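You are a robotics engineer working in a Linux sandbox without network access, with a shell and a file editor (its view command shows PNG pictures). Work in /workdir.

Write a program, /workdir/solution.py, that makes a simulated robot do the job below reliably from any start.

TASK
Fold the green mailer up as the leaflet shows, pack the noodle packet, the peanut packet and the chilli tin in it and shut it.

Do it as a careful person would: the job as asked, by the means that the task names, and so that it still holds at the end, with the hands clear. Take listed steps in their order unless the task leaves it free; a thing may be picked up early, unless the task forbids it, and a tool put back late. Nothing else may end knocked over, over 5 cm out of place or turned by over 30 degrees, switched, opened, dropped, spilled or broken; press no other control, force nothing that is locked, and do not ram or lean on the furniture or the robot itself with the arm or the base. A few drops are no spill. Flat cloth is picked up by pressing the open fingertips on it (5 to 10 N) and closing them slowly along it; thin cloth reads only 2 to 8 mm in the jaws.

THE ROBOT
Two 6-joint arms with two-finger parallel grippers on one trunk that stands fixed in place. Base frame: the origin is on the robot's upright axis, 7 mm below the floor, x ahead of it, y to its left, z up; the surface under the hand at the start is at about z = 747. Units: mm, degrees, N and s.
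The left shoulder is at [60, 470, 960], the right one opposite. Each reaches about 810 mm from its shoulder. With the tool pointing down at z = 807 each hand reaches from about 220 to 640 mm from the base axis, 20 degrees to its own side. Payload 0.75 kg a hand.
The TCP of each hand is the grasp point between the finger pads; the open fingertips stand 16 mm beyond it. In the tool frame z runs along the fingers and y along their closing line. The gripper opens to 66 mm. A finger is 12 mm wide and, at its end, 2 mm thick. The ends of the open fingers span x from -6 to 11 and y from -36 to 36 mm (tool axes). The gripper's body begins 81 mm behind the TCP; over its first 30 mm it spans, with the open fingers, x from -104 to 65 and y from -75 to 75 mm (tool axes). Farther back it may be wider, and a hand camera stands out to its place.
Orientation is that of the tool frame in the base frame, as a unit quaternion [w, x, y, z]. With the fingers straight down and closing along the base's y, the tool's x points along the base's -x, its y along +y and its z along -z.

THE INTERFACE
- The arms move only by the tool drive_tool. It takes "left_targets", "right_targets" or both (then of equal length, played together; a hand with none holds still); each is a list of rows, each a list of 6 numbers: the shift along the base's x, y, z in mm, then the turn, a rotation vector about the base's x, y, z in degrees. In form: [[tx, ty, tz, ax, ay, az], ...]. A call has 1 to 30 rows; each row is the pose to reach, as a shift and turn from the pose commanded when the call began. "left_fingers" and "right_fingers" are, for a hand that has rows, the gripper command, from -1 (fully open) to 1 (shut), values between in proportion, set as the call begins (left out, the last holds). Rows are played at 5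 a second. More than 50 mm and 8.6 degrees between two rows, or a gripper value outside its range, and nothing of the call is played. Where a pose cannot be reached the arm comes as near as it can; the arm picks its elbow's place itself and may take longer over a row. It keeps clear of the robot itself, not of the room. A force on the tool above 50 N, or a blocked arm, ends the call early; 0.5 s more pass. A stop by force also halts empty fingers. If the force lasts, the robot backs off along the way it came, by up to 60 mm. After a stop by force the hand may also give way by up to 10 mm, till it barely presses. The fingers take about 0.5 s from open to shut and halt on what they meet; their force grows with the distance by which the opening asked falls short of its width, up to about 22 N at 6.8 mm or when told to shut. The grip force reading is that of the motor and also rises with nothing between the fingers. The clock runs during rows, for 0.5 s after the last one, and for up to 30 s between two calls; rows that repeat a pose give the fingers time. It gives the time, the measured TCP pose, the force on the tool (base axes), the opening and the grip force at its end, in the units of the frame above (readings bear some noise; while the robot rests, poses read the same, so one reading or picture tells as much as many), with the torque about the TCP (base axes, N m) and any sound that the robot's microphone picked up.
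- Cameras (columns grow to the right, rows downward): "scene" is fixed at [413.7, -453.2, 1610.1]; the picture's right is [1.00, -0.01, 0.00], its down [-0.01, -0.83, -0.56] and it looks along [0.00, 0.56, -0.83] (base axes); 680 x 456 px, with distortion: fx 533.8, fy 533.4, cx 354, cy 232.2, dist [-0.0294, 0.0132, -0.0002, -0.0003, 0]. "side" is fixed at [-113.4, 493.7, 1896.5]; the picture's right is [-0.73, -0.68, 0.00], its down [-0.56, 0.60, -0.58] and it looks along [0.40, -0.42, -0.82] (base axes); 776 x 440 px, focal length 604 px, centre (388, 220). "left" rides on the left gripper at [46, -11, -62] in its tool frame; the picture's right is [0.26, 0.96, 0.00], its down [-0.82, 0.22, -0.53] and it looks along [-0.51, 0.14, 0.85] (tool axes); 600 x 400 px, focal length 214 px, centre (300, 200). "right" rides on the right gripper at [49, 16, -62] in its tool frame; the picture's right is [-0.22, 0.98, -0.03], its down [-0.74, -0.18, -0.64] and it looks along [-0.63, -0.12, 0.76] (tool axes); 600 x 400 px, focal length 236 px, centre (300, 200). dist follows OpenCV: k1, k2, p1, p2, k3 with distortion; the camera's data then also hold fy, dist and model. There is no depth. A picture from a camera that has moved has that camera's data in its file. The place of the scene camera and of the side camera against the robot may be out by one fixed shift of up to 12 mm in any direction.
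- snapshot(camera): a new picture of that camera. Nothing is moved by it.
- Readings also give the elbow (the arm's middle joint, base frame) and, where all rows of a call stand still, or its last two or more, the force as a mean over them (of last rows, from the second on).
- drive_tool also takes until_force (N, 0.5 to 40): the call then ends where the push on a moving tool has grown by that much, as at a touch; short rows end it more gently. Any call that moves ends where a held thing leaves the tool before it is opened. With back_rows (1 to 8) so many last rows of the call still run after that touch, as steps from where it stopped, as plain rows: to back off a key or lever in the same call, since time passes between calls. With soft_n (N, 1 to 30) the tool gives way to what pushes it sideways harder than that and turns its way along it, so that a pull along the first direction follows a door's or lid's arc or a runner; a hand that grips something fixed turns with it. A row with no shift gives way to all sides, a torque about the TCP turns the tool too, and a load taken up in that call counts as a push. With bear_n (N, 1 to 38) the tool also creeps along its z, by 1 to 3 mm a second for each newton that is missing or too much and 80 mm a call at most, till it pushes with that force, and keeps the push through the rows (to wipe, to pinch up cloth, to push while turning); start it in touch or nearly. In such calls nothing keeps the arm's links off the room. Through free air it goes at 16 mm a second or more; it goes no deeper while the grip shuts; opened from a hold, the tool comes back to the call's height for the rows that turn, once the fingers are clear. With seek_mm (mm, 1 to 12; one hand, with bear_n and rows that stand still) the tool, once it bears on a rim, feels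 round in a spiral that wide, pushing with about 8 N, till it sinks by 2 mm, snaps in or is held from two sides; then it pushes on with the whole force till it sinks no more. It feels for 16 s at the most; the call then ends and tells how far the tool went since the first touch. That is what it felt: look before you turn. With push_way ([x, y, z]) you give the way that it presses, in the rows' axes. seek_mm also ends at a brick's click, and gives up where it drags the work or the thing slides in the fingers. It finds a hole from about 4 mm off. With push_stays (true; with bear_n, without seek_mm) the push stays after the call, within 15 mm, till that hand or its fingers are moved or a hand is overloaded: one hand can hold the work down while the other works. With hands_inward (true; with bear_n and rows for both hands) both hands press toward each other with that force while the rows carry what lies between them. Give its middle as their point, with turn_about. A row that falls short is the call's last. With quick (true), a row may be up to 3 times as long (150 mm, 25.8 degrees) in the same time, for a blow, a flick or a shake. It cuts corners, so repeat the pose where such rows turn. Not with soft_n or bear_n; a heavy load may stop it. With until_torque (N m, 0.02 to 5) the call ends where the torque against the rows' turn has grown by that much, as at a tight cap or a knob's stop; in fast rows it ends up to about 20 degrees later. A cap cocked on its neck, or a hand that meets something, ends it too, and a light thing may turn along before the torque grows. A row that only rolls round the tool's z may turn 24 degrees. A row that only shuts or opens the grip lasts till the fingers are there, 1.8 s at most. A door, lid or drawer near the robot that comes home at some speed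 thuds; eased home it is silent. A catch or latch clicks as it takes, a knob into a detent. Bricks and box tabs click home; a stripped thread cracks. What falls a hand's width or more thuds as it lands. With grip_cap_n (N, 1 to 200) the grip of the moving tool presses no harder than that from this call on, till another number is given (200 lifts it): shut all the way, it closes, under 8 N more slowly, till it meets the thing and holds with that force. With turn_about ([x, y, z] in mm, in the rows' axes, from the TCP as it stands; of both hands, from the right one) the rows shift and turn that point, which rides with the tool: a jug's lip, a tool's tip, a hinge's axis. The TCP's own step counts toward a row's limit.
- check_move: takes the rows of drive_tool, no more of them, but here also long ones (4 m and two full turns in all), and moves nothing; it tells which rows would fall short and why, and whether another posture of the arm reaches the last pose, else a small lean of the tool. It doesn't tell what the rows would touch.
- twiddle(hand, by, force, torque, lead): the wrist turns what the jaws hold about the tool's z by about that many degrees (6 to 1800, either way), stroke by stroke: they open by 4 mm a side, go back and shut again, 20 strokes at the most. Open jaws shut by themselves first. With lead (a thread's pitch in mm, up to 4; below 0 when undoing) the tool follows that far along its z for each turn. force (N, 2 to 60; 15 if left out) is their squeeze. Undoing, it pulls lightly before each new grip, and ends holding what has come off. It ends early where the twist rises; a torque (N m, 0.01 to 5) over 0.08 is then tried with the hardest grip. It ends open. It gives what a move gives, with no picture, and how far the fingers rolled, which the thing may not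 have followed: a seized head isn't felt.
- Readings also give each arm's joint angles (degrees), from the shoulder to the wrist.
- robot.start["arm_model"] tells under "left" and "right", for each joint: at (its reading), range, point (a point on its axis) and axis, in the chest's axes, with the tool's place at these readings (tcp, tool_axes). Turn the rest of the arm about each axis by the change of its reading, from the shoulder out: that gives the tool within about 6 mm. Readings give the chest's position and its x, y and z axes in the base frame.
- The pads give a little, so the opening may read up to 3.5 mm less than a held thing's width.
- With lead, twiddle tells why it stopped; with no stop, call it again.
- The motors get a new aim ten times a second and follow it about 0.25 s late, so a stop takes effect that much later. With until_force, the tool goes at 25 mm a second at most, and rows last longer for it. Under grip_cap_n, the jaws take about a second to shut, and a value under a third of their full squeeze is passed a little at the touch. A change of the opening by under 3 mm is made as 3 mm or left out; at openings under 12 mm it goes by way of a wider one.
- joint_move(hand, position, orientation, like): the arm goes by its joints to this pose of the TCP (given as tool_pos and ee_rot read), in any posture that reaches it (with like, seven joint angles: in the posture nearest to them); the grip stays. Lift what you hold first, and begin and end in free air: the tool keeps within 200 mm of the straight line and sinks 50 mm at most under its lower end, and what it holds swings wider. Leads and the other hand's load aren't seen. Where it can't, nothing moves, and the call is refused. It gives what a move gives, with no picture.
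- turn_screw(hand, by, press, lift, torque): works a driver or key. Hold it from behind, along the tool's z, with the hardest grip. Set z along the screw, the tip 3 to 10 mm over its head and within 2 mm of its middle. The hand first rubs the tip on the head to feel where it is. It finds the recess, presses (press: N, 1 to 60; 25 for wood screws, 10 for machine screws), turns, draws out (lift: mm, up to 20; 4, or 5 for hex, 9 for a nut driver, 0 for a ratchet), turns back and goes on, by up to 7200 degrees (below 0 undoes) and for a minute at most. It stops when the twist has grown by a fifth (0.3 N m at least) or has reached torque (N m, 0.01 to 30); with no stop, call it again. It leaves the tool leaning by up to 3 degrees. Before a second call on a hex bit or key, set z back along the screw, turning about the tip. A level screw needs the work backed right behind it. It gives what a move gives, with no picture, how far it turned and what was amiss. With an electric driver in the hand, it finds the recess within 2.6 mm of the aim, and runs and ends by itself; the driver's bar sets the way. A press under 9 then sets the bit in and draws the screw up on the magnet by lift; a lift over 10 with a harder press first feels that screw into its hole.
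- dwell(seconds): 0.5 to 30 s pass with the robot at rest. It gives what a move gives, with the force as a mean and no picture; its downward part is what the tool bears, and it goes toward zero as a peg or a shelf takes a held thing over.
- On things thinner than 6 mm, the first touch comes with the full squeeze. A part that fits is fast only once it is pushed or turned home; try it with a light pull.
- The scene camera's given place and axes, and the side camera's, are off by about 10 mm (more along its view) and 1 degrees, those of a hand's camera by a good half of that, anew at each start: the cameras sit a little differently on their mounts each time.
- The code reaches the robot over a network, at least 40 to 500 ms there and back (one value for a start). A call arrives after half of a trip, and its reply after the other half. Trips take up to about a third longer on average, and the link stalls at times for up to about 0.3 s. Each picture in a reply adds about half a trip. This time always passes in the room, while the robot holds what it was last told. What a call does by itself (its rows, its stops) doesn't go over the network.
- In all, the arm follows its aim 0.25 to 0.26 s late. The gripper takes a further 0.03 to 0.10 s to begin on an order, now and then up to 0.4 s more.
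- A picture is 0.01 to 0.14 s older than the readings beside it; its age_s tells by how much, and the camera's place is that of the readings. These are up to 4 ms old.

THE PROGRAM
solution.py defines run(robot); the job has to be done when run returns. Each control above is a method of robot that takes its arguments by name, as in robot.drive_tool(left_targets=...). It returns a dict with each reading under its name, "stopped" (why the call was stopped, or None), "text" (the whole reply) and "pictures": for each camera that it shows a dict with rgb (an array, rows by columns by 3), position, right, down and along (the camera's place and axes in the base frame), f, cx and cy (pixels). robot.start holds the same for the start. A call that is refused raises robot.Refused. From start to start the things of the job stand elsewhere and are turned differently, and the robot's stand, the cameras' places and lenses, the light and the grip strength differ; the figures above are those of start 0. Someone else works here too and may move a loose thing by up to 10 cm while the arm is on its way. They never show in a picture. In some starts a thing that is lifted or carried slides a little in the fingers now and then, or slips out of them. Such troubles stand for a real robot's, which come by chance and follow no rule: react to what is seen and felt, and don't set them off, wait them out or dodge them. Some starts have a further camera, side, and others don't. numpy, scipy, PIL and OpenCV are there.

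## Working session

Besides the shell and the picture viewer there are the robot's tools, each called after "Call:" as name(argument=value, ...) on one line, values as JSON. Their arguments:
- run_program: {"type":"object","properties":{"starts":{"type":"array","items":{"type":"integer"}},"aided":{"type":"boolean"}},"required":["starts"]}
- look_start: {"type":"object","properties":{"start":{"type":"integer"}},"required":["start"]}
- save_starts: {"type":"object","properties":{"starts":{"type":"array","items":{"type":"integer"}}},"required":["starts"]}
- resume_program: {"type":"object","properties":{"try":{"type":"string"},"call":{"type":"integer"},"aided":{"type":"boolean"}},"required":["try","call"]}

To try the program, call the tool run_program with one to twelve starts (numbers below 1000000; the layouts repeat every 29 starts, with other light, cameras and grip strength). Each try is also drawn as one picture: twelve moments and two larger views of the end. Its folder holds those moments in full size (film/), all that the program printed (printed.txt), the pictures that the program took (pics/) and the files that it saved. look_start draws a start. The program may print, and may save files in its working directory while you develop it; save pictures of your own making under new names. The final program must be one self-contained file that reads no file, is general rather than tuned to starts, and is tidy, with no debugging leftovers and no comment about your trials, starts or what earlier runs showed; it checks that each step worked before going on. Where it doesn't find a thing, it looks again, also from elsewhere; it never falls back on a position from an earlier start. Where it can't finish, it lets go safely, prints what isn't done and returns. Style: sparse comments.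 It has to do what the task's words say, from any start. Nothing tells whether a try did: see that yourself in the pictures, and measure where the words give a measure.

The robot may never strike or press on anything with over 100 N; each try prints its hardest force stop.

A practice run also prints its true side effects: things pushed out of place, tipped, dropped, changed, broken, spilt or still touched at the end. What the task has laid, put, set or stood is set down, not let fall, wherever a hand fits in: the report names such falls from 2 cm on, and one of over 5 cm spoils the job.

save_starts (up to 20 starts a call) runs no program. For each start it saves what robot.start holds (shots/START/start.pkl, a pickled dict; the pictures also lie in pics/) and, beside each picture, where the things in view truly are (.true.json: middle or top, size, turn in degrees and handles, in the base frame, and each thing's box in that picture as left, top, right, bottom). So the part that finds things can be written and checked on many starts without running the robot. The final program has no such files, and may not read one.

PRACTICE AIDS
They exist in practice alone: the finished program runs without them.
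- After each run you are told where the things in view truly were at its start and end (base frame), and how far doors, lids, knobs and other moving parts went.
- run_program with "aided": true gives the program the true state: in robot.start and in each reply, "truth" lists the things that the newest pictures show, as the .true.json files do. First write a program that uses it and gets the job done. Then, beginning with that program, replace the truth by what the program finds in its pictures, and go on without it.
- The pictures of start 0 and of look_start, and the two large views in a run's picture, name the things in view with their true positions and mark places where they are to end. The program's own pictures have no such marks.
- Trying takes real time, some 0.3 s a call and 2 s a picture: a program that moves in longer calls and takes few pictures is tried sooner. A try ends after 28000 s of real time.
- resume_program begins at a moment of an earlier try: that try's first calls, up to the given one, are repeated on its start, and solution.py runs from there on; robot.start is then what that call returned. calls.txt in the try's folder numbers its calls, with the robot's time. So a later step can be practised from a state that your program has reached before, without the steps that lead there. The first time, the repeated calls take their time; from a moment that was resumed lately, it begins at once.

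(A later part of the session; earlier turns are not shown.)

```bash
cd /workdir && cat src/3_sight.py src/4_moves.py
```

```text
# ---------------------------------------------------------------- sight

def sample(image, px):
    px = np.atleast_3d(px.T).T.astype(np.float32) if px.ndim < 3 else px.astype(np.float32)
    out = cv2.remap(image, px[..., 0], px[..., 1], cv2.INTER_LINEAR, borderMode=cv2.BORDER_CONSTANT)
    return out[0] if len(out) == 1 else out


def climb(score, x, steps, halvings):
    """Raises a score by steps along each coordinate."""
    best = score(x)
    moves = np.diag(steps)[np.flatnonzero(steps)].astype(float)
    for _ in range(halvings):
        before = -np.inf
        while best > before:
            before = best
            for move in np.vstack([moves, -moves]):
                tried = score(x + move)
                if tried > best:
                    best, x = tried, x + move
        moves /= 2
    return x


class Camera:
    """A camera's corrections: the joint offsets of its arm, and the shift and turn on its mount."""

    def __init__(self, arm=None):
        self.arm = arm
        self.fix = np.zeros(12)
        self.cast = np.zeros(2)
        self.spread = np.array([2, 2, 2, 4, 2, 4, 6, 6, 6, 0.7, 0.7, 0.7] if arm else [1] * 6 + [10, 10, 20, 1, 1, 1])
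        self.jitter = np.repeat([0.5, 0.1] if arm else [0.3, 0.02], 3)
        if arm:
            arm.offset = self.fix[:6]


class View:
    """A picture, with a map that is 1 on green, -1 on other lit things and near 0 on the dark robot."""

    def __init__(self, camera, data):
        self.camera = camera
        self.q = camera.arm and camera.arm.q
        axes = np.transpose([data["right"], data["down"], data["along"]])
        self.given = np.array(data["position"], float), Rotation.from_matrix(axes).as_matrix()
        self.f = np.array([data["f"], data.get("fy", data["f"])], float)
        self.centre = np.array([data["cx"], data["cy"]], float) - 0.5
        self.dist = data.get("dist")
        self.rgb = cv2.GaussianBlur(np.asarray(data["rgb"], np.float32), (0, 0), 0.7)
        self.size = np.array(self.rgb.shape[1::-1])
        self.light = self.rgb.max(2) / np.float32(max(140, np.percentile(self.rgb[::3, ::3].min(2), 90)))
        logs = np.log(self.rgb + 6)
        chroma = logs[..., [1]] - logs[..., [0, 2]]
        grey = (self.light > 0.65) & (self.rgb.max(2) < 250) & (np.abs(chroma - [-0.08, 0.08]).max(2) < 0.22)
        if grey.mean() > 0.03:
            camera.cast = np.median(chroma[grey][::7], 0)
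        self.chroma = (chroma - camera.cast).astype(np.float32)
        green = np.clip(np.minimum(self.chroma[..., 0], 3 * self.chroma[..., 1]) / 0.12 - 1.5, -1, 1)
        self.lit = np.clip((self.light - 0.42) / 0.15, 0, 1)
        self.green = np.where(green > 0, green, green * self.lit)
        self.place()

    def place(self):
        """Applies the camera's corrections, and notes how each of them moves it."""
        (p, R), arm, fix = self.given, self.camera.arm, self.camera.fix
        joints = np.zeros((6, 6))
        if arm:
            p0, R0 = arm.chain.fk(self.q)[:2]
            p1, R1, points, axes = arm.chain.fk(self.q + arm.offset)
            p, R, joints = p1 + R1 @ R0.T @ (p - p0), R1 @ R0.T @ R, twist(axes, points)
        self.p, self.R = p + R @ fix[6:9], R @ expm(fix[9:])
        self.twists = np.vstack([joints, slide(R.T), twist(R.T, self.p)])

    def project(self, points):
        local = (points - self.p) @ self.R
        xy = local[..., :2] / np.maximum(local[..., 2:], 5.0)
        if self.dist is not None:
            k1, k2, p1, p2, k3 = self.dist
            r2 = np.minimum(np.sum(xy * xy, -1, keepdims=True), 2.0)
            xy = xy * (1 + r2 * (k1 + r2 * (k2 + r2 * k3)) + 2 * xy.clip(-2, 2) @ [[p2], [p1]]) + r2 * [p2, p1]
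        return np.clip(xy * self.f + self.centre, -4000, 4000)

    def mask(self, R, t):
        px = np.round(8 * self.project(turned(R[EDGE_PANEL], EDGE_POINT) + t[EDGE_PANEL])).astype(np.int32)
        mask = np.zeros(self.green.shape, np.uint8)
        for outline in np.split(px, np.flatnonzero(np.diff(EDGE_PANEL)) + 1):
            cv2.fillPoly(mask, [outline], 1, shift=3)
        return mask

    def cover(self, R, t):
        """The green less the other area, in square cm, that the panels cover."""
        mask = self.mask(R, t)
        return cv2.mean(self.green, mask)[0] * cv2.countNonZero(mask) * (norm(t[0] - self.p) / self.f[0] / 10) ** 2

    def outline(self, R, t):
        """The edge samples on the mailer's silhouette: their panels, places, pixels and outward normals."""
        R_, t_ = R[EDGE_PANEL], t[EDGE_PANEL]
        points = turned(R_, EDGE_POINT) + t_
        px = self.project(points)
        along, out, up = (self.project(points + turned(R_, way)) - px for way in (EDGE_ALONG, EDGE_OUT, Z))
        normal = unit(along[:, ::-1] * [1, -1])
        normal *= np.sign(np.sum(normal * out, 1, keepdims=True))
        points = points + R_[:, :, 2] * np.sign(np.sum(normal * up, 1, keepdims=True)) * CARD / 2
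        px, depth, mask = self.project(points), (points - self.p) @ self.R[:, 2:], self.mask(R, t)
        seen = (depth[:, 0] > 25) & (px > 5).all(1) & (px < self.size - 6).all(1)
        for gap in (2.0, np.maximum(4.5, 5 * self.f[0] / np.maximum(depth, 25))):
            seen &= sample(mask, px + normal * gap) == 0
        return EDGE_PANEL[seen], points[seen], px[seen], normal[seen]

    def edges(self, R, t, reach):
        """Where green ends near the silhouette: the panels, the offsets, and the offsets' change with a twist."""
        panels, points, px, normal = self.outline(R, t)
        if len(px) < 2:
            return panels[:0], np.zeros(0), np.zeros((0, 6))
        s = np.arange(-reach - 4, reach + 4.1, 0.5)
        line = px[:, None] + normal[:, None] * s[:, None]
        green, shade = sample(self.green, line), sample(self.rgb, line) @ [0.5, 0.2, 0.3]
        step, rise = (np.roll(shade, -k, 1) - np.roll(shade, k, 1) for k in (1, 6))
        good = (np.roll(green, 6, 1) > 0) & (np.roll(green, -6, 1) < -0.3) & (rise > 0.12 * shade)
        good &= (step >= np.roll(step, 1, 1)) & (step > np.roll(step, -1, 1)) & (step > 0.15 * rise)
        good[:, :8] = good[:, -8:] = False
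        i = np.flatnonzero(good.any(1))
        k = np.where(good, np.abs(s), np.inf)[i].argmin(1)
        a, b, c = (step[i, k + j] for j in (-1, 0, 1))
        slope = np.sum((self.project(points[i, None] + np.eye(3)) - px[i, None]) * normal[i, None], 2)
        return panels[i], s[k] + 0.25 * (a - c) / (a - 2 * b + c), np.c_[np.cross(points[i], slope), slope]


def fit(views, mailer, spread, reaches, cameras=()):
    """Moves the mailer, and the given cameras, onto the edges in the views.

    Returns how many edges agree in each view, and the doubt left in the mailer's state.
    """
    n = len(STATE)
    prior = np.diag(1 / (np.concatenate([spread] + [camera.spread for camera in cameras]) ** 2 + 1e-6))
    moved = np.concatenate([np.zeros(n)] + [camera.fix for camera in cameras])
    for reach in reaches:
        frames, twists, rows = mailer.frames(), mailer.twists(), []
        for view in views:
            view.place()
            panels, offsets, slopes = view.edges(*frames, reach)
            own = -slopes @ view.twists.T
            J = np.hstack([slopes @ twists.T * MOVED_BY[panels]] + [own * (c is view.camera) for c in cameras])
            rows.append((J, own[:, 6:] * view.camera.jitter, offsets, offsets.copy()))
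        scale = max(0.5, reach / 5)
        for _ in range(4):
            H, g, shakes = prior.copy(), -prior @ moved, []
            for J, shake, offsets, rest in rows:
                w = 1 / (scale ** 2 + rest ** 2) / 4
                shakes.append(np.linalg.solve(shake.T * w @ shake + np.eye(6), shake.T * w))
                steady = (J - shake @ (shakes[-1] @ J)).T * w
                H, g = H + steady @ J, g + steady @ offsets
            step = np.linalg.solve(H, g)
            for (J, shake, offsets, rest), solver in zip(rows, shakes):
                rest[:] = offsets - J @ step
                rest -= shake @ (solver @ rest)
        moved += step
        mailer.state += step[:n]
        for camera, part in zip(cameras, step[n:].reshape(-1, 12)):
            camera.fix += part
    for view in views:
        view.place()
    return np.array([np.sum(np.abs(row[3]) < 1.2) for row in rows]), np.sqrt(np.diag(np.linalg.inv(H)))


def match(layers, shapes, yaws, low, high, cell):
    """Finds where level shapes (height, weight, outline) best cover the (view, map) layers: x, y, yaw and score."""
    grid = np.stack(np.meshgrid(*(np.arange(a, b, cell) for a, b in zip(low, high))), -1)
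    maps = {z: np.mean([sample(layer, view.project(np.insert(grid, 2, z, 2))) for view, layer in layers], 0)
            for z in {shape[0] for shape in shapes}}
    half = int(max(norm(shape[2]).max() for shape in shapes) / cell) + 2
    best = (0, 0, 0, -np.inf)
    for yaw in yaws:
        kernels = {z: np.zeros((2 * half + 1, 2 * half + 1), np.float32) for z in maps}
        for z, weight, outline in shapes:
            corners = outline @ rot(Z, yaw)[:2, :2].T / cell + half
            cv2.fillPoly(kernels[z], [np.round(8 * corners).astype(np.int32)], weight, shift=3)
        score = sum(cv2.filter2D(maps[z], -1, kernels[z], borderType=cv2.BORDER_CONSTANT) for z in maps)
        score /= sum(kernel.clip(0).sum() for kernel in kernels.values())
        if score.max() > best[3]:
            best = (*grid.reshape(-1, 2)[score.argmax()], yaw, score.max())
    return best


def oblong(length, width):
    return np.array([(1, 1), (-1, 1), (-1, -1), (1, -1)]) * [length / 2, width / 2]


def find_blank(views, z):
    shapes = [(z, 1, panel.outline[:, :2]) for panel in PANELS.values()]
    x, y, yaw, score = match([(v, v.green) for v in views], shapes, range(-180, 180, 6), (0, -700), (1000, 700), 8.0)
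    return Mailer([x, y, z, yaw]) if score > 0.3 else None


def find_leaflet(views, z):
    """Finds the stand by its dark green drawings, given as bars (up its face, to the left, width, weight)."""
    bars = [(up, *bar) for up in (26, 48, 68) for bar in ((-60, 280, -1.5), (-122, 104, 1), (5, 90, 1))]
    bars += [(68, 135, 70, 1), (215, 135, 95, 1), (2, -60, 260, -0.7), (92, -60, 260, -0.7)]
    shapes = [(z + up * cos(LEAFLET_LEAN), weight, oblong(10, width) + (up * sin(LEAFLET_LEAN), left))
              for up, left, width, weight in bars]
    layers = [(view, view.green.clip(0)) for view in views]
    x, y, yaw, score = match(layers, shapes, range(-30, 31, 2), (300, -700), (1100, 500), 5.0)
    R = rot(Z, yaw) @ rot(Y, LEAFLET_LEAN)
    return Block([x, y, z] + R @ [60, 0, 150], R, np.array([60, 205, 155])) if score * len(views) > 0.5 else None


def wood(view):
    warm = np.minimum(-view.chroma[..., 0] / 0.05, (view.chroma[..., 1] - view.chroma[..., 0]) / 0.14)
    return np.clip(warm - 1.2, -1, 1) * view.lit


def find_board(views, z):
    """The board, as high as the goods on it."""
    layers = [(view, wood(view)) for view in views]

    def search(size, *region):
        return *match(layers, [(z + BOARD, -1, oblong(*size + 40)), (z + BOARD, 1, oblong(*size))], *region), size

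    *at, yaw, score, size = search(np.array([300, 140]), range(-90, 90, 4), (0, -700), (1000, 700), 6.0)
    region = yaw + np.arange(-3, 4, 1.5), np.subtract(at, 220), np.add(at, 220), 3.0
    sizes = np.array(list(product((280, 300, 320), (130, 140, 150))))
    *at, yaw, score, size = max((search(size, *region) for size in sizes), key=lambda found: found[3])
    return Block(np.r_[at, z], rot(Z, yaw), np.r_[size / 2, BOARD + 20]) if score > 0.3 else None
# ---------------------------------------------------------------- hand movements, in the mailer's frame

# Poses, the jaws' opening and force limit, the longest step, and the opening below which the card has slipped off.
Move = namedtuple("Move", "poses width cap step least", defaults=(None, None, 30, 0))


def crease_moment(angle, rest=0):
    return 5.07 * np.clip(angle - rest, 0, 0.38 * angle + 9)


def press_down(u, v, R, width):
    return [Move([touch((u, v, 5.5 + up), R) for up in (25, 12, 3, 3, 0)], width)]


def pinch_wall(side):
    s = SIGN[side]
    R = rot(V, -44) @ ori(-90 * s, 0, 90 * s)
    return [Move([touch((-35, 100 * s, 105), R), touch((-35, 90 * s, 85), R), touch((2, 90 * s, 45), R)], 30),
            Move([touch((2, 90 * s, 45), R)] * 4, 0)]


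def free_edge(name, u, v, roll):
    """Poses with the outer fingertip against the cut edge of a panel, by the panel's angle."""
    _, pivot, way, _ = PANELS[name]

    def edge(angle, inward=0, down=0, out=2, up=0, tilt=7):
        point = pivot + rot(np.cross(way, Z), angle) @ ((u, v, 0) - pivot) + out * way + up * Z
        return touch(point, ori(atan2(-way[1], -way[0]), tilt, roll), 33 * np.sign(roll), -inward * way - down * Z)
    return edge


def prise(edge, force, lift):
    """Sets a fingertip on the table, closes it softly against the edge and lifts that by friction."""
    return [
        Move([edge(0, out=4, up=up) for up in (40, 15, 8, 2.5)] + [edge(0, 0, down, 4) for down in (1, 3)], 66),
        Move([edge(0, 3, down) for down in (3, 2, 1, 1, 3, 6, 13, 22, 22, 22, 22, 22, 13, 5, 3, 2, 1)]
             + [edge(angle, 3) for angle in (0, 1, 2, 3, 3)], 22, 2),
        Move([edge(3, out=4)] * 3 + [edge(0, 0, down, 4) for down in (0, 1, 3)], 66),
        Move([edge(0, 3, down) for down in (3, 2, 1, 1, 3, 6, 6)], 22, 2, least=30),
        Move([edge(0, force + 1, down) for down in (4, 3, 2, 1)]
             + [edge(angle, force + 1) for angle in (0, 1, 2, 4)] + lift, 22, force, least=26)]


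def fork(angle, r, v, rest=None, force=(0, 0, 0), up=0):
    """The lower finger lies under the lid or the back wall, r from the wall's crease."""
    wall = rot(-V, angle)
    point = HALF_U * U + wall @ [r, v, up - np.interp(angle, (0, 8, 85, 150), (0.3, 8, 4, 7))]
    R = ori(*(np.interp(angle, (10, 85, 115, 150), k) for k in ((82, 95, 97, 99), (60, 68, 68, 61), (-90, -15, 12, 20))))
    if rest is not None:
        force = wall[:, 2] * (crease_moment(angle, rest) / r + max(0, angle - 135) / 2)
    return touch(point, R, -33, force)


def fork_lid(now, top):
    """Swings lid and back wall up; while they lie flat, the way under them leads through a prised-up wing."""
    def on_arc(angle, rest):
        return fork(angle, np.interp(angle, (0, 90, 135), (90, 80, 57)), min(angle / 12 - 76, -66), rest)

    if now < 12:
        now, edge = 0, free_edge("right wing", 187, -136.1, -90)
        entry = prise(edge, 2, [edge(a, 3, up=min(0.6 * a, 12)) for a in (*range(6, 34, 3), 33, 33, 33)]) + [
            Move([edge(28, up=6), edge(14, out=12, up=3)], 66),
            Move([fork(0, 100, -150, up=8), fork(0, 100, -146, force=(0, 0, -2))], step=12),
            Move([fork(0, 95, -120, force=(0, 0, -2)), fork(0, 90, -76, force=(0, 2, -1))], step=5)]
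    else:
        entry = [Move([fork(now - 4, 86, -170), fork(now - 4, 86, -73)], 66, step=20)]
    rest = 0.6 * (top - 16)
    return entry + [
        Move([on_arc(a, now) for a in [*np.arange(now + 6, top - 14, 6.5), *np.repeat((top - 12, top - 5, top), 5)]]),
        Move([on_arc(a, rest) for a in np.linspace(top - 8, rest - 5, 9)] + [fork(rest - 5, 82, -170)])]


def raise_front():
    edge = free_edge("front", -119.4, 30, 90)

    def rim(angle):
        R = ori(0, np.interp(angle, (36, 60, 78), (17.4, 19, 16)), 90)
        depth = np.interp(angle, (36, 50, 60, 70), (0, 4, 10, 17))
        return touch(rot(V, angle) @ [-WALL, 30, -1.6] - HALF_U * U + depth * R[:, 2], R, 31, 5 * U)

    def face(angle, share=1.0, up=0):
        wall, R = rot(V, angle), ori(0, np.interp(angle, (75, 140), (16, 24)), 90)
        return touch(wall @ [-45, 30, -2] - HALF_U * U + up * Z, R, 17, wall[:, 2] * share * crease_moment(angle) / 45)

    lift = [edge(a, 5, tilt=7 + 0.4 * max(0, a - 10)) for a in (6, 8, 10, 12, 15, 18, 21, 24, 28, 32, 36)]
    return prise(edge, 4, lift) + [
        Move([rim(a) for a in np.linspace(40, 64, 6)]),
        Move([face(a) for a in [*np.linspace(74, 134, 10)] + [141] * 12], 34),
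        Move([face(a, a / 70 - 1) for a in np.linspace(134, 70, 8)] + [face(66, 0, 50)])]


def fold_ear(side, end, wall, top=140):
    """Sweeps an ear inward; `end` is 1 at the back wall and -1 at the front wall."""
    s = SIGN[side]

    def ear(angle):
        inward, lean = 38 * sin(angle) - 5 * cos(angle), wall + np.interp(angle, (20, 110), (0, 6))
        azimuth, roll = (np.interp(angle, (30, 100), k) for k in (((92, 68), (-8, 0)) if end > 0 else ((94, 90), (8, 12))))
        return touch((end * (HALF_U + 14 * cos(lean) - inward * sin(lean)), s * (90 + 38 * cos(angle) + 5 * sin(angle)),
                      max(9, 14 * sin(lean) + inward * cos(lean))), ori(-s * azimuth, 47, s * roll))

    def beside(pose):
        return touch((pose.p[0], 165 * s, pose.p[2] + 10), pose.R)

    first = ear(-30)
    near = beside(first) if end > 0 else touch((first.p[0] - 14, first.p[1], 80), first.R)
    return [Move([near, first], 0, step=22),
            Move([ear(a) for a in [*range(-18, top, 10)] + [top] * 12]),
            Move([ear(a) for a in range(top - 15, 40, -15)] + [beside(ear(45))])]


def nip_ear(side, end, wall):
    """Pinches an ear flat against its wall, so that it comes to rest square, and sets that wall upright."""
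    def jaws(v, inward, angle=np.clip(wall, 72, 88)):
        R = rot(V, (90 - angle) * end)
        return touch(end * HALF_U * U + R @ [-end * inward, SIGN[side] * v, 45], R @ ori(-90 * SIGN[side], 72, 0))
    return [Move([jaws(150, 6), jaws(74, 6)], 40, step=15),
            Move([jaws(74, k) for k in (5, 4, 3, 2, 2, 2, 2, 2)] + [jaws(74, 2, 88)] * 3, 0, 14, least=4),
            Move([jaws(74, 5, 86), jaws(74, 9, 84), jaws(150, 9, 84)], 48)]


def pinch_ears():
    """Pinches the ends of both right ears and pulls them down, which keeps the front and back walls upright."""
    def jaws(z):
        return touch((9, -90, z), rot(V, -28) @ ori(90, 0, 90))
    return [Move([jaws(85), jaws(25), jaws(14)], 36), Move([jaws(14)] * 6 + [jaws(10), jaws(5)], 0, least=0.8)]


def side_hand(side, tilt, lean):
    return rot(V, -lean) @ ori(-90 * SIGN[side], tilt, 90 * SIGN[side])


def raise_side(side):
    s = SIGN[side]
    edge = free_edge(side + " outer", 0, 224.6 * s, 90 * s)

    def under(angle, r, tilt, lean):
        return touch((0, s * (HALF_V + r * cos(angle)), r * sin(angle)), side_hand(side, tilt, lean), 23 * s)

    up = [(34, 111, 25, 0), (45, 107, 38, 0), (60, 106, 40, 0), (75, 106, 40, 5), (90, 106, 40, 10)]
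    down = [(85, 110, 40, 10), (65, 116, 35, 10), (45, 120, 30, 10), (35, 145, 25, 10)]
    return prise(edge, 3, [edge(a, 4, tilt=7 + 0.6 * max(0, a - 6)) for a in (5, *range(6, 25, 2))]) + [
        Move([under(*k) for k in up + [(100, 106, 40, 10)] * 6], 46, step=12),
        Move([under(*k) for k in down], step=20)]


def inner_wall(outer, bend, r, out):
    """(v, z) of a point outside the inner wall, which is bent by `bend` against the outer one."""
    return sum(length * np.array([cos(a), sin(a)]) for length, a in (
        (HALF_V, 0), (WALL, outer), (6.9, outer + bend / 2), (r, outer + bend), (out, outer + bend - 90)))


def roll_over(side, bends, lean, r=42, down=0):
    """One finger backs the outer wall while the other leads the inner wall round."""
    poses = []
    for bend in bends + bends[-1:] * 2:
        v, z = inner_wall(90, bend, r, 1.6)
        width, tilt = min(66, np.hypot(94.9 - v, z + r - WALL)), min(52, atan2(z + r - WALL, 94.9 - v))
        poses.append(touch((0, SIGN[side] * v, z), side_hand(side, tilt, lean), -SIGN[side] * width / 2, -down * Z))
    return Move(poses, width, step=12)


def begin_roll(side):
    def behind(width, *stages):
        return Move([touch(np.r_[0, inner_wall(outer, bend, r, 2.5) * [SIGN[side], 1]], side_hand(side, tilt, 15),
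                           -SIGN[side] * width / 2) for outer, bend, r, tilt in stages], width, step=15)
    return [behind(30, (30, 0, 85, 25), (20, 0, 70, 50), (25, 8, 42, 50), (55, 10, 42, 52)),
            behind(66, (65, 12, 42, 52), (80, 16, 42, 52), (90, 25, 42, 52)),
            roll_over(side, [45, 65, 80], 15)]


def astride(side, down=0, tilt=-2, z=27):
    return touch((-3, 90.5 * SIGN[side], z), side_hand(side, tilt, 24), 0, -down * Z)


def finish_roll(side):
    return [roll_over(side, [100], 20), roll_over(side, [115], 26),
            *[roll_over(side, [bend], 27, 41, 2) for bend in (135, 150, 163)], Move([astride(side, 2)] * 5, 0)]


def seat_tabs(side):
    """Presses the pinched wall down, tilted so that the inner fingertip bears."""
    return [Move([astride(side, down, -7) for down in downs])
            for downs in (np.repeat((4, 8, 12, 16), 3), [20] * 6, [25] * 6, [30] * 6)]


def press_top(side):
    over = astride(side, z=86)
    return [Move([astride(side)] * 3 + [over], 26), Move([over] * 3, 0),
            Move([astride(side, z=70)] + [astride(side, down, z=66) for down in (0, 4, 8, 12, 16, 16, 16, 8, 0)] + [over], step=8),
            Move([over] * 3, 26)]


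def regrip(side):
    return [Move([astride(side)] * 3, 26, step=15), Move([astride(side)] * 4, 0)]


def nip_wing(side):
    """Sweeps a wing of the upright lid inward and pinches it flat against the lid."""
    s = SIGN[side]

    def jaws(v, inward, z=129, azimuth=0):
        return touch((HALF_U + 2.2 - inward, s * v, z), ori(-s * (90 + azimuth), 75, 0))

    def wing(angle):
        inward = 41 * sin(angle) - 5 * cos(angle) + np.interp(angle, (0, 30, 60, 95), (0, 12, 10, 0))
        return jaws(82 + 41 * cos(angle) + 5 * sin(angle), inward, 122, np.interp(angle, (0, 50), (12, 0)))

    return [Move([jaws(165, -25, 122, 12)] * 2 + [wing(a) for a in (-25, *range(-10, 121, 10), 125, 125, 125)], 0, step=15),
            Move([wing(100), wing(70), jaws(130, 34), jaws(130, 10)], step=15),
            Move([jaws(130, 10)] * 2 + [jaws(55, 10)], 40, step=12),
            Move([jaws(55, k) for k in (8, 6, 4, 2, 2, 2, 2, 2, 2, 2)], 0),
            Move([jaws(55, 6), jaws(55, 12), jaws(140, 12)], 44)]


def on_tuck(lid, tuck, point):
    """A point given from the tuck's crease (outward, left, toward its end), and the tuck's axes."""
    R = rot(-V, lid + tuck)
    return [HALF_U, 0, WALL] + rot(-V, lid) @ Z * LID + R @ point, R


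def fold_tuck(now, top):
    def jaws(angle, v=-52, d=40):
        point, R = on_tuck(min(4, angle / 10) - 1, angle, [0, v, d])
        return touch(point, R @ ori(90, 72, -180))
    rest = 0.61 * (top - 15)
    return [Move([jaws(now, -130, 45), jaws(now)], 40), Move([jaws(now)] * 3, 0),
            Move([jaws(a) for a in [*np.arange(now, top, 7)] + [top] * 4 + [*np.arange(top - 7, rest, -7)]]),
            Move([jaws(rest), jaws(rest), jaws(rest, -150, 60)], 30)]


def shut_lid(tuck):
    """The front finger holds the tuck bent in while the rear one swings the lid down."""
    def front(lid, angle, gap=0, width=58):
        return touch(on_tuck(lid, angle, [1.6 + gap, 0, 39])[0], rot(V, 16) @ ori(90, 18, 0), width / 2)

    def rear(lid, tilt=None, down=0):
        R = rot(-V, lid - 28 if tilt is None else tilt) @ ori(90, np.interp(lid, (12, 50), (18, 0)), 0)
        return touch([HALF_U, 0, WALL] + rot(-V, lid) @ [1.6, 0, 75], R, -21, -down * Z)

    return [Move([front(0, tuck, 35), front(0, tuck, 15)], 58),
            Move([front(*k) for k in ((0, tuck), (5, 76), (10, 92), (12, 105), (12, 114))], step=10),
            Move([front(12, 115, width=42)] * 3, 42),
            Move([rear(a) for a in (20, 30, 40, 50, 58, 68)], step=10),
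            Move([rear(70, 25), rear(76, 10), rear(84, 0)], step=8),
            Move([rear(90, 0, down) for down in (0, 4, 8, 12, 12, 12)], step=6),
            Move([rear(84, -15), touch((-50, 0, 160), ori(90, 0, 0))], step=15)]


HOLD_BASE = press_down(-19, 66, ori(-79, 38, 0), 60)
HOLD_ASIDE = press_down(-20, 146, ori(-86, 40, 0), 62)
HOLD_OUTER = press_down(18, 114, ori(-86, 40, 0), 40)
HOLD_EARS = pinch_ears()


class Fold(namedtuple("Fold", "name side moves grip expected least")):
    """A crease, the hand and moves that fold it, the other hand's hold, and the angles it should and must keep."""

    def tasks(self, mailer):
        return [(self.side, self.moves(mailer))] + [(OTHER[self.side], self.grip)] * bool(self.grip)


WALLS = [Fold("back", "right", lambda m: fork_lid(m["back"], 90), HOLD_BASE, 44, 34),
         Fold("back", "right", lambda m: fork_lid(m["back"], 150), HOLD_ASIDE, 78, 70),
         Fold("front", "right", lambda m: raise_front(), HOLD_OUTER, 78, 66)]
EARS = [Fold(f"{side} {wall} ear", side, lambda m, f=moves, s=side, w=wall, e=end: f(s, e, m[w]), grip, *angles)
        for side, grip in (("right", HOLD_OUTER), ("left", HOLD_EARS))
        for moves, *angles in ((fold_ear, 72, 45), (nip_ear, 90, None)) for wall, end in (("back", 1), ("front", -1))]
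SIDES = {side: Fold(side + " outer", side, lambda m, s=side: raise_side(s), grip, 48, 25)
         for side, grip in (("left", HOLD_EARS), ("right", None))}
WINGS = {side: Fold(side + " wing", side, lambda m, s=side: nip_wing(s), None, 90, 65) for side in SIGN}
TUCK = Fold("tuck", "right", lambda m: fold_tuck(m["tuck"], 116), None, 59, 40)
```

```bash
cd /workdir && cat src/5_cell.py
```

```text
# ---------------------------------------------------------------- looking and getting about

def key_poses(moves):
    """A few poses that stand for the moves, as arrays."""
    poses = [pose for move in moves for pose in move.poses]
    kept = poses[:1]
    for pose in poses:
        if norm(pose.p - kept[-1].p) > 20 or np.trace(pose.R.T @ kept[-1].R) < 2.98:
            kept += between(kept[-1], pose, 60, 16)
    return Pose(np.array([pose.p for pose in kept]), np.array([pose.R for pose in kept]))


class Cell(Body):
    """The robot with what it has seen on the table."""

    def __init__(self, robot):
        super().__init__(robot)
        self.cameras = {name: Camera(self.arms.get(name)) for name in robot.start["pictures"]}
        self.first = {name: View(self.cameras[name], data) for name, data in robot.start["pictures"].items()}
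        self.fixed = [name for name in self.cameras if name not in self.arms]
        self.mailer = None
        self.table = None
        self.blocks = {"platform": PLATFORM}
        self.margin = 45
        self.rng = np.random.default_rng(0)

    def view(self, name):
        return View(self.cameras[name], self.robot.snapshot(camera=name)["pictures"][name])

    def gauge(self, side):
        """A function of postures that gives the arm's balls and their gaps to table, other arm, card and things."""
        arm, other, card = self.arms[side], self.arms[OTHER[side]], self.mailer.cloud()
        raised, (others, sizes) = cKDTree(card[card[:, 2] > self.mailer["z"] + 6]), other.balls(other.q)

        def gaps(q, width=None):
            middles, radii = arm.balls(q, width)
            distances = [middles[..., 2] - self.mailer["z"] - CLUTTER,
                         (cdist(middles.reshape(-1, 3), others) - sizes).min(1).reshape(middles.shape[:-1]),
                         raised.query(middles, distance_upper_bound=120)[0].clip(0, 120) - CARD]
            return middles, np.stack(distances + [b.distance(middles) for b in self.blocks.values()], -1) - radii[:, None]
        return gaps

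    def waypoint(self, arm, ends):
        """A random posture: one of the ends drawn back, or a scattered mix of both."""
        if self.rng.random() < 0.4:
            q = ends[self.rng.integers(2)]
            p, R, _ = arm.tip_at(q)
            away = self.rng.random(3) ** 2 @ [250 * Z, -120 * R[:, 2], 150 * SIGN[arm.side] * Y]
            q = min(arm.postures(p + away, R), key=lambda near: norm(near - q))
        else:
            shares = self.rng.uniform(-0.5, 1.5, 2).clip(0, 1).repeat(3)
            q = ends[0] + shares * (ends[1] - ends[0]) + self.rng.normal(size=6) * self.rng.uniform(3, 35)
        q = q.clip(arm.chain.low + 8, arm.chain.high - 8)
        x, _, z = arm.chain.fk(q)[0]
        return q if 120 < x < 720 and z < 1200 and q[2] < 160 else self.waypoint(arm, ends)

    def route(self, side, goal, direct=True):
        """Postures that lead to the goal clear of everything; near either end its own gaps are enough."""
        arm, gaps = self.arms[side], self.gauge(side)
        ends = [gaps(q) for q in (arm.q, goal)]

        def advance(a, b):
            q = np.linspace(a, b, int(np.abs(b - a) @ [0.5, 0.5, 0.4, 0.2, 0.2, 0.1]) + 3)
            middles, gap = gaps(q)
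            need = np.min([g - 4 + 0.2 * norm(middles - m)[..., None] for m, g in ends], 0)
            free = (gap >= np.minimum(need, self.margin)).all((1, 2))
            return b if free.all() else q[int(0.7 * free.argmin())]

        def shortened(path):
            if len(path) == 1:
                return []
            k = next(k for k in range(len(path) - 1, 0, -1) if k == 1 or advance(path[0], path[k]) is path[k])
            return [path[k]] + shortened(path[k:])

        if direct and advance(arm.q, goal) is goal:
            return [goal]
        trees, found = ([[arm.q]], [[goal]]), []
        for i in range(600):
            target, paths = self.waypoint(arm, (arm.q, goal)), {}
            for k in (i % 2, 1 - i % 2):
                paths[k] = min(trees[k], key=lambda path: norm(path[-1] - target))
                reached, target = target, advance(paths[k][-1], target)
                if norm(target - paths[k][-1]) > 3:
                    trees[k].append(paths[k] + [target])
            if reached is target:
                path = paths[0] + [target] + paths[1][::-1]
                found.append(shortened(path) if direct else path[1:2] + shortened(path[1:]))
            if found and i > 40:
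                return min(found, key=lambda path: np.sum(norm(np.diff([arm.q] + path, axis=0)) + 40))
        raise Stuck(f"the {side} arm has no free way")

    def travel(self, side, goal, tries=3):
        arm = self.arms[side]
        try:
            stops = self.route(side, goal, tries == 3)
            while stops:
                tips = arm.chain.fk(np.linspace(arm.q_aim, stops[0], 9))[0]
                if norm(tips - np.linspace(tips[0], tips[-1], 9)).max() > 130 or tips[:, 2].min() < tips[::8, 2].min() - 25:
                    stops.insert(0, (arm.q_aim + stops[0]) / 2)
                else:
                    self.swing(side, stops.pop(0))
        except Stuck:
            if tries == 1:
                raise
            self.travel(side, goal, tries - 1)

    def park(self, side):
        q = self.arms[side].postures(np.array([340, 440 * SIGN[side], 960]), ori(0, 0, 0))
        q = q[np.abs(q[:, 3]).argmin()]
        if norm(q - self.arms[side].q) > 5:
            self.travel(side, q)

    def viewpoints(self, side, target, heights, slant, count=900):
        """Free postures in which a hand's camera has the target in the part of its picture beside the fingers."""
        arm, view = self.arms[side], self.first[side]
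        tip = arm.tip_at(view.q)
        at = target + np.c_[self.rng.uniform(-slant, slant, (count, 2)), np.ones(count)] * self.rng.uniform(*heights, (count, 1))
        along = unit(target - at)
        right = unit(np.cross(self.rng.normal(size=(count, 3)), along))
        R = np.stack([right, np.cross(along, right), along], 2) @ rot(X, -14) @ view.R.T @ tip.R
        q, room = arm.ease((at + R @ tip.R.T @ (tip.p - view.p))[:, None], R[:, None])
        q = q[(room > 12) & (R[:, 2, 2] < -0.35), 0]
        return q[self.gauge(side)(q)[1].min((1, 2)) > self.margin]

    def telling_postures(self, side, count):
        """The postures whose pictures of the blank tell most about an arm's joint offsets."""
        arm, view = self.arms[side], self.first[side]
        middle = self.mailer.to_base(touch((50, 20 * SIGN[side], 0), np.eye(3))).p
        postures = self.viewpoints(side, middle, (140, 300), 0.8)
        p, R, points, axes = arm.chain.fk(postures + arm.offset)
        lens, own = (p + R @ arm.lens)[:, None], np.swapaxes(R, 1, 2)
        blank = np.broadcast_to(self.mailer.twists()[:4], (len(p), 4, 6))
        T = np.concatenate([twist(axes, points), slide(own), twist(own, lens), blank], 1)
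        blur = (norm(lens - middle)[..., None] / 220) ** 1.5
        J = np.concatenate([T[..., :3] / 0.003, (T[..., 3:] + np.cross(T[..., :3], lens)) / blur], 2)
        gains, known, chosen = J @ np.swapaxes(J, 1, 2), np.diag(np.r_[view.camera.spread, 9, 9, 9, 2] ** -2.0), []
        for _ in range(min(count, len(p))):
            worth = np.linalg.slogdet(known + gains)[1]
            worth[chosen] = -np.inf
            chosen.append(worth.argmax())
            known = known + gains[chosen[-1]]
        return list(postures[chosen])

    def first_sight(self, views):
        """Finds the blank, the leaflet and the board, and corrects the cameras roughly."""
        fixed = [view for view in views if not view.camera.arm]
        self.mailer = find_blank(fixed, TABLE) or find_blank(views, TABLE) or self.mailer
        if not self.mailer:
            raise Stuck("the mailer is not in sight")
        frames = self.mailer.frames()
        for view in views:
            def cover(offset):
                view.camera.fix[:6] = offset
                view.place()
                return view.cover(*frames)
            if view.camera.arm:
                cover(climb(cover, view.camera.fix[:6].copy(), [0, 0, 0, 4, 4, 4], 3))
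        self.adjust(views, (20, 12, 8, 5, 3, 3))

    def adjust(self, views, reaches):
        spread = np.r_[30, 30, 8, 5, np.zeros(len(STATE) - 4)]
        agree = fit(views, self.mailer, spread, reaches, self.cameras.values())[0]
        wide = [view for view in views if view.p[2] > self.mailer["z"] + 300]
        for name, find in (("leaflet", find_leaflet), ("board", find_board)):
            block = find(wide, self.mailer["z"] - CARD / 2)
            if block:
                self.blocks[name] = block
        return agree

    def calibrate(self):
        """Learns the errors of arms and cameras from pictures of the flat blank."""
        views = list(self.first.values())
        self.first_sight(views)
        self.park("left")
        for _ in range(3):
            for side in ("right", "left"):
                arm, postures = self.arms[side], self.telling_postures(side, 8)
                while postures:
                    postures.sort(key=lambda q: norm(q - arm.q))
                    self.travel(side, postures.pop(0))
                    views.append(self.view(side))
                self.park(side)
            before = self.mailer.cloud()
            last = self.look()
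            if norm(self.mailer.cloud() - before).max() < 4:
                break
            views = last
        if np.median(self.adjust(views + last, (30, 20, 12, 8, 5, 3, 3))) < 60 or len(self.blocks) < 3:
            raise Stuck("the cameras do not show the table well enough")
        self.survey()

    def survey(self):
        """Notes how near the table surely comes, from what lies on it."""
        board, y = self.blocks["board"], np.arange(-900, 901, 30)
        lying = np.vstack([self.mailer.cloud()[:, :2], oblong(*2 * board.half[:2]) @ board.R[:2, :2].T + board.middle[:2]])
        self.table = y, (lying[:, :1] + 0.1 * np.abs(lying[:, 1:] - y)).min(0) - 5
        self.margin = 22

    def overhang(self, points):
        return np.interp(points[..., 1], *self.table) - points[..., 0]

    def step_back(self, side):
        """Takes a hand to where it sees the mailer well and hides little of it."""
        arm, middle = self.arms[side], self.mailer.state[:3] + 50 * Z
        postures = self.viewpoints(side, middle, (220, 320), 1.1)
        balls, cost = arm.balls(postures)[0] - middle, norm(postures - arm.q)
        for name in self.fixed:
            cost += 2 * (220 - norm(np.cross(balls, unit(self.first[name].p - middle))).min(1)).clip(0)
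        self.travel(side, postures[cost.argmin()]) if len(postures) else self.park(side)

    def look(self, *creases):
        """Finds the mailer again, and measures the named creases and the walls that still spring."""
        mailer = self.mailer
        high = [side for side, arm in self.arms.items() if arm.pose().p[2] > mailer["z"] + 150]
        views = [self.view(name) for name in self.fixed + high]
        asked = [STATE.index(name) for name in {*creases, *(w for w in ("front", "back") if mailer[w] > 10 > mailer["left top"])}]
        steps = np.zeros(len(STATE))
        steps[[0, 1, 3]], steps[asked] = (48, 48, 16), 24

        def score(state):
            frames = Mailer(state).frames()
            return sum(view.cover(*frames) for view in views) - 4 * np.sum(np.abs(state - mailer.state) / steps.clip(1))

        first = np.r_[climb(score, mailer.state, steps, 4)[:4], mailer.state[4:]] if creases else mailer.state
        seeds = [first] + [first * np.where(np.isin(STATE, creases), k, 1) for k in (0, 0.5) if creases]
        seen = Mailer(max((climb(score, seed, steps, 4) for seed in seeds), key=score))
        if score(seen.state) < score(np.r_[mailer.state[:4], seen.state[4:]]) + 6 * len(views):
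            seen.state[:4] = mailer.state[:4]
        spread = np.r_[5, 5, 0.3, 3, np.where(np.abs(seen.state[4:]) < 3, 0.7, 2.5)]
        spread[asked] = 8
        doubt = fit(views, seen, spread, (8, 5, 3, 3))[1]
        if (doubt[[0, 1, 3]] > [1.0, 1.0, 0.6]).any():
            fit(views + [self.view(side) for side in SIGN if side not in high], seen, spread, (10, 6, 4, 3))
        inside = np.concatenate([view.green[view.mask(*seen.frames()) > 0] for view in views])
        if np.sum(inside < -0.5) > 0.3 * np.sum(inside > 0.5):
            raise Stuck("the mailer does not look as it should")
        kept = [0, 1, 3] + asked
        mailer.state[kept] = seen.state[kept]
        return views
```

```bash
cd /workdir && cat src/6_job.py; cat tools/build.py; ls dev tools
```

```text
# ---------------------------------------------------------------- the job

ROOM = 14


def apart(a, b):
    return norm((a - b) * [1, 1, 0, 2.5])


def placed(points, places):
    return points @ rot(Z, -places[..., 3]) + places[..., None, :3]


class Job(Cell):
    """One hand always holds the mailer while the other folds."""

    holder = None
    force = 0
    push = np.zeros(6)

    def act(self, side, move):
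        """Plays one move, while a hand that presses the blank down leans against its push."""
        arm, other = self.arms[side], self.arms[OTHER[side]]
        poses, hold = [arm.aim()], other.aim()
        for pose in move.poses:
            poses += between(poses[-1], self.mailer.to_base(pose), move.step, 7)
        paths = {side: arm.follow(poses[1:])}
        if self.holder == other.side and other.width > 25:
            shares = [(-0.5 * pose.push[:3] * [1, 1, 0], pose.p - hold.p) for pose in poses[1:]]
            paths[other.side] = [(other.q_aim, self.push + np.r_[f, np.cross(lever, f) * Z]) for f, lever in shares]
        self.play(paths, {} if move.width is None else {side: move.width}, move.cap)
        if arm.width < move.least:
            raise Stuck("the card slipped off the fingertip")

    def approach(self, side, moves):
        """Goes to where the moves begin, with the wrist in the posture that suits them all."""
        arm = self.arms[side]
        q, room = arm.ease(*self.mailer.to_base(key_poses(moves))[:2])
        self.travel(side, q[np.argmax(np.minimum(room, 15) - norm(q[:, 0] - arm.q) / 100), 0])

    def perform(self, side, moves, later=()):
        self.approach(side, [*moves, *later])
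        if not self.holder:
            self.look()
        self.play_all(side, moves)

    def shift(self, side, ways, width=None, down=0):
        """Moves a hand from where it is, without turning it."""
        p, R, _ = self.mailer.from_base(self.arms[side].pose())
        self.act(side, Move([touch(p + way, R, 0, -k * Z) for way, k in zip(ways, np.resize(down, len(ways)))], width))

    def bear(self, side, force):
        self.shift(side, np.zeros((4, 3)), down=np.linspace(-self.arms[side].push[2], force, 5)[1:])

    def let_go(self, side):
        arm = self.arms[side]
        self.bear(side, 0)
        if arm.width < 25:
            out = -62 * self.mailer.from_base(arm.pose()).R[:, 2]
            self.shift(side, [0 * Z, 0 * Z, out + 8 * Z, out + 25 * Z + 40 * SIGN[side] * V], 28)
        else:
            self.shift(side, [25 * Z])
        if self.holder == side:
            self.holder = None

    def hold(self, side, moves, force):
        """Takes hold of the mailer, and only then frees the other hand."""
        def miss():
            return norm((self.mailer.from_base(self.arms[side].pose()).p - moves[-1].poses[-1].p) * [1, 1, 2])

        if moves and (self.holder != side or miss() > 10):
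            if self.holder == side:
                self.let_go(side)
            self.perform(side, moves)
        elif self.holder == side and self.force == force:
            return
        self.bear(side, force)
        if self.holder == OTHER[side]:
            self.let_go(self.holder)
        self.holder, self.force, self.push = side, force, self.arms[side].push
        self.look()
        if moves and miss() > 14:
            raise Stuck(f"the {side} hand has no good hold")

    def strain(self, places, side, keys, width):
        """By place of the mailer, how much a hand lacks of room to its limits, to things and to the table's edge."""
        arm = self.arms[side]
        q, room = arm.ease(placed(keys.p, places), rot(Z, places[..., 3:]) @ keys.R)
        middles, radii = arm.balls(q[0], width)
        distances = [block.distance(middles) for block in self.blocks.values()]
        distances.append(PLATFORM.distance(arm.balls(q[0] - arm.offset, width)[0]))  # as the robot itself reckons
        gaps = [room.max(0)] + [(distance - radii).min((-1, -2)) for distance in distances]
        over = np.where(middles[..., 2] < self.mailer["z"] + 10, self.overhang(middles), 0).max((-1, -2))
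        return np.sum(np.clip([*(ROOM - np.array(gaps)), over], 0, None) ** 4, 0)

    def card_gap(self, places):
        edges = placed(self.mailer.local().cloud()[-len(EDGE_POINT) // 2::2], places)
        return np.min([block.distance(edges).min(-1) for block in self.blocks.values()], 0)

    def hardship(self, places, tasks):
        over = self.overhang(placed(PANELS["base"].outline, places)).max(-1)
        own = np.sum(np.clip([over, 1.5 * (10 - self.card_gap(places))], 0, None) ** 4, 0)
        return np.sqrt(own + sum(self.strain(places, *task) for task in tasks)) / 10

    def best_place(self, tasks, later):
        """The place for the mailer that leaves the hands most room."""
        now = self.mailer.state[:4]

        def cost(places):
            total = self.hardship(places, tasks) + apart(places, now) / 150
            if self.pinched():
                p, R, _ = self.mailer.from_base(self.arms[self.holder].pose())
                way = np.linspace(now, places, 5)[1:]
                total += np.sqrt(self.strain(way, self.holder, Pose(p[None], R[None]), 9)).mean(0) / 20
                total += (5 - self.card_gap(way).min(0)).clip(0)
            return total + sum(np.minimum(self.strain(places, *task) ** 0.25, 30) for task in later) / 6

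        best, costs = now[None], cost(now[None])
        for count, spread in ((300, 100), (200, 40), (150, 16), (100, 6)):
            places = self.rng.choice(best, count) + self.rng.normal(size=(count, 4)) * [0.8, 0.8, 0, 0.3] * spread
            places, costs = np.vstack([best, places]), np.r_[costs, cost(places)]
            best, costs = places[np.argsort(costs)[:6]], np.sort(costs)[:6]
        return best[0]

    def pushes(self):
        """Ways of a fingertip against the free edges that lie on the table, and where they take the mailer."""
        local = self.mailer.local()
        (R, t), card = local.frames(), local.cloud()
        points, tree = turned(R[EDGE_PANEL], EDGE_POINT) + t[EDGE_PANEL], cKDTree(card * [1, 1, 0.3])
        free = (points[:, 2] < 1) & (tree.query(points + 16 * EDGE_OUT)[0] > 14)
        for along in (-16, 16):
            free &= tree.query(points + along * EDGE_ALONG - 3 * EDGE_OUT)[0] < 6.5
        points, inward = points[free][::2], -EDGE_OUT[free][::2]
        middle = card.mean(0) * [1, 1, 0]
        spin = np.cross(points - middle, inward) / np.mean(norm(card[card[:, 2] < 1] - middle) ** 2)
        pace = 4 / norm(inward + np.cross(spin, points - middle))[:, None]
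        places = [np.tile(self.mailer.state[:4], (len(points), 1))]
        for _ in range(30):
            shift = turned(rot(Z, places[-1][:, 3]), inward - np.cross(spin, middle))
            places.append(places[-1] + np.c_[shift, np.degrees(spin[:, 2])] * pace)
        return points, inward, np.stack(places, 1)

    def nudge(self, place):
        """Pushes the mailer toward a place with the shut fingertips; False if no push brings it nearer."""
        points, inward, places = self.pushes()
        gaps = self.card_gap(places)
        cost = apart(places, place) + 3 * np.maximum.accumulate((np.minimum(gaps[:, :1], 6) - gaps).clip(0), 1)
        gauges = {side: self.gauge(side) for side in SIGN}
        for i, k in zip(*np.unravel_index(np.argsort(cost, None), cost.shape)):
            if cost[i, k] > cost[i, 0] * 0.95 - 1:
                return False
            stage, gap, up = np.array([(0, 15, 70), (0, 15, 0), *[(n, 4, 0) for n in (*range(0, k, 4), k, k)],
                                       (k, 15, 3), (k, 15, 70)]).T
            turns = rot(Z, places[i, stage, 3])
            way = turned(turns, points[i] - np.outer(gap, inward[i]) + np.outer(up, Z)) + places[i, stage, :3]
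            for side in sorted(SIGN, key=lambda s: -SIGN[s] * (points[i, 1] - 60)):
                outward = atan2(*(way[0] - self.arms[side].chain.shoulder)[1::-1]) - self.mailer["yaw"]
                R = np.array([turns @ ori(outward, *angles) for angles in product((0, -20, 20, 36), (0, 90, -90))])
                q, room = self.arms[side].ease(way, R)
                for wrist, n in np.argwhere(room > 6):
                    gap = gauges[side](q[wrist, n], 0)[1]
                    if gap[..., 3:].min() > 4 and gap[:3, :, 2].min() > 10 and self.overhang(way).max() < 0:
                        if gap[..., 1].min() < 100 or self.arms[OTHER[side]].pose().p[2] < place[2] + 150:
                            self.park(OTHER[side])
                        self.travel(side, q[wrist, n, 0])
                        forces = (1.5 * turns @ inward[i] - 3 * Z) * (up == 0)[:, None]
                        poses = [self.mailer.from_base(touch(*pose, 0, f)) for *pose, f in zip(way, R[n], forces)]
                        self.act(side, Move(poses[:1] * 3 + poses, 0, step=18))
                        self.mailer.state[:4] = places[i, k]
                        return True

    def carry(self, place):
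        """Slides the mailer to a place by the wall that a hand pinches."""
        side, now = self.holder, self.mailer.state[:4]
        grip = touch(*self.mailer.from_base(self.arms[side].pose())[:2], 0, -4 * Z)
        way = [Mailer(k).to_base(grip) for k in (now, *np.linspace(now, place, int(apart(place, now) / 14) + 2))]
        self.act(side, Move([self.mailer.from_base(pose) for pose in way]))
        self.mailer.state[:4] = place
        self.bear(side, self.force)

    def pinched(self):
        return self.holder and self.arms[self.holder].width < 25

    def make_room(self, *tasks, later=()):
        """Moves the mailer to where the hands can do the tasks, and if possible the later ones too."""
        tasks, later = ([(side, key_poses(moves), moves[0].width) for side, moves in part] for part in (tasks, later))
        now = self.mailer.state[:4]
        if self.hardship(now, tasks) < 4:
            return
        place = self.best_place(tasks, later)
        for count in range(12):
            if self.hardship(now, tasks) < self.hardship(place, tasks) + 3 + count / 2 or apart(now, place) < 5:
                return
            if self.pinched():
                self.carry(place)
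            else:
                if self.holder:
                    self.let_go(self.holder)
                if not self.nudge(place):
                    return
            self.look()

    def back_off(self, side):
        """Frees a hand after a mishap, and renews the other's hold."""
        self.shift(side, [-45 * self.mailer.from_base(self.arms[side].pose()).R[:, 2] + 10 * Z], 66)
        if self.holder:
            self.bear(self.holder, self.force)

    def crease(self, fold, later=()):
        """Repeats a fold till its crease stays folded."""
        name, side, moves, grip, expected, least = fold
        for _ in range(4):
            try:
                self.make_room(*fold.tasks(self.mailer), later=later)
                if grip:
                    self.hold(OTHER[side], grip, 27 if side == "right" else 22)
                self.perform(side, moves(self.mailer))
                self.mailer[name] = expected
                if least is None:
                    return self.look()
            except Stuck as mishap:
                print(f"folding the {name}: {mishap}")
                self.back_off(side)
            self.step_back(side)
            self.look(name)
            if least is not None and self.mailer[name] >= least:
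                return
        raise Stuck(f"the {name} does not stay folded")

    def creases(self, folds, ahead=()):
        for i, fold in enumerate(folds):
            mailer, later = Mailer(self.mailer.state), []
            for before, coming in zip([*folds, *ahead][i:i + 3], [*folds, *ahead][i + 1:]):
                mailer[before.name] = before.expected
                later += coming.tasks(mailer)
            self.crease(fold, later)

    def play_all(self, side, moves):
        for move in moves:
            self.act(side, move)

    def roll_side(self, side):
        """Rolls a side wall over the ears and pinches it shut."""
        mailer, roll, grip = self.mailer, begin_roll(side) + finish_roll(side), SIDES[side].grip
        self.make_room((side, roll + seat_tabs(side)), *[(OTHER[side], grip)] * bool(grip))
        if grip:
            self.hold(OTHER[side], grip, 22)
        self.perform(side, roll, seat_tabs(side))
        if self.arms[side].width > 14:
            raise Stuck("the wall does not close")
        mailer.fold(side, {"outer": 90, "top": 81, "inner": 99, "back ear": 90, "front ear": 90})
        mailer["back"] = mailer["front"] = 86

    def seat(self, side):
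        for move in seat_tabs(side):
            if self.clicks < 2:
                self.act(side, move)
        self.bear(side, 0)
        self.shift(side, [0 * Z] * 2, 26)
        self.look()
        if self.clicks < 2:
            self.play_all(side, press_top(side))
        if self.clicks < 2:
            raise Stuck("the tabs did not click")
        self.play_all(side, regrip(side))

    def lock(self, side):
        self.clicks = 0
        for attempt in range(3):
            try:
                self.roll_side(side)
                self.seat(side)
                return self.hold(side, None, 12)
            except Stuck as mishap:
                print(f"locking the {side} side: {mishap}")
                self.back_off(side)
                self.mailer.fold(side, {"outer": 55, "top": 50, "inner": 40})
                self.step_back(side)
                self.look(side + " outer", side + " inner")
        raise Stuck(f"the {side} side does not lock")

    def pack(self):
        pass

    def fold_flaps(self):
        self.force = 20
        self.bear("right", 20)
        self.crease(WINGS["left"], [("left", pinch_wall("left"))])
        self.make_room(("left", pinch_wall("left")))
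        self.hold("left", pinch_wall("left"), 16)
        self.creases([TUCK, WINGS["right"]])

    def shut(self):
        self.make_room(("right", shut_lid(59)))
        self.let_go("left")
        self.park("left")
        self.perform("right", shut_lid(self.mailer["tuck"]))
        self.mailer["lid"] = self.mailer["tuck"] = 90
        self.park("right")
        self.look("lid")

    def steps(self):
        return [("finding the things", self.calibrate),
                ("raising the back wall", lambda: self.creases(WALLS[:2], WALLS[2:] + EARS)),
                ("raising the front wall", lambda: self.creases(WALLS[2:], EARS)),
                ("folding the ears in", lambda: self.creases(EARS, [SIDES["left"]])),
                ("raising the left side", lambda: self.crease(SIDES["left"])),
                ("locking the left side", lambda: self.lock("left")),
                ("raising the right side", lambda: self.crease(SIDES["right"])),
                ("locking the right side", lambda: self.lock("right")),
                ("packing the goods", self.pack),
                ("folding the lid's flaps", self.fold_flaps),
                ("shutting the lid", self.shut)]


def run(robot):
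    job = Job(robot)
    steps = job.steps()
    try:
        while steps:
            steps[0][1]()
            steps.pop(0)
    except Stuck as reason:
        print(f"Stopped: {reason}. Not done: {', '.join(name for name, _ in steps)}.")
import glob,sys
parts=[open(f).read().rstrip('\n') for f in sorted(glob.glob('/workdir/src/[0-9]*.py'))]
code='\n\n\n'.join(parts)+'\n'
open('/workdir/dev/prog.py','w').write(code)
if len(sys.argv)>1:
    tail='' if sys.argv[1]=='final' else '\n\n'+'\n'.join(sys.argv[2:])+'\n'+open('/workdir/dev/tail.py').read()
    open('/workdir/solution.py','w').write(code+tail)
dev:
__pycache__
exp.py
fold.py
geo.py
kin.py
lab.py
lib0.py
motion.py
prog.py
shut_ok.py
steps.py
t.py
tail.py
vis.py

tools:
build.py
bundle0.py
calib1.py
calib2.py
dry.py
first.py
grip.py
layouts.py
leaf0.py
log.py
map.py
mock.py
montage.py
rect.py
sag.py
series.py
st.py
stiff.py
stiff2.py
sweep.py
tab.py
tops.py
views.py
zoom.py
```

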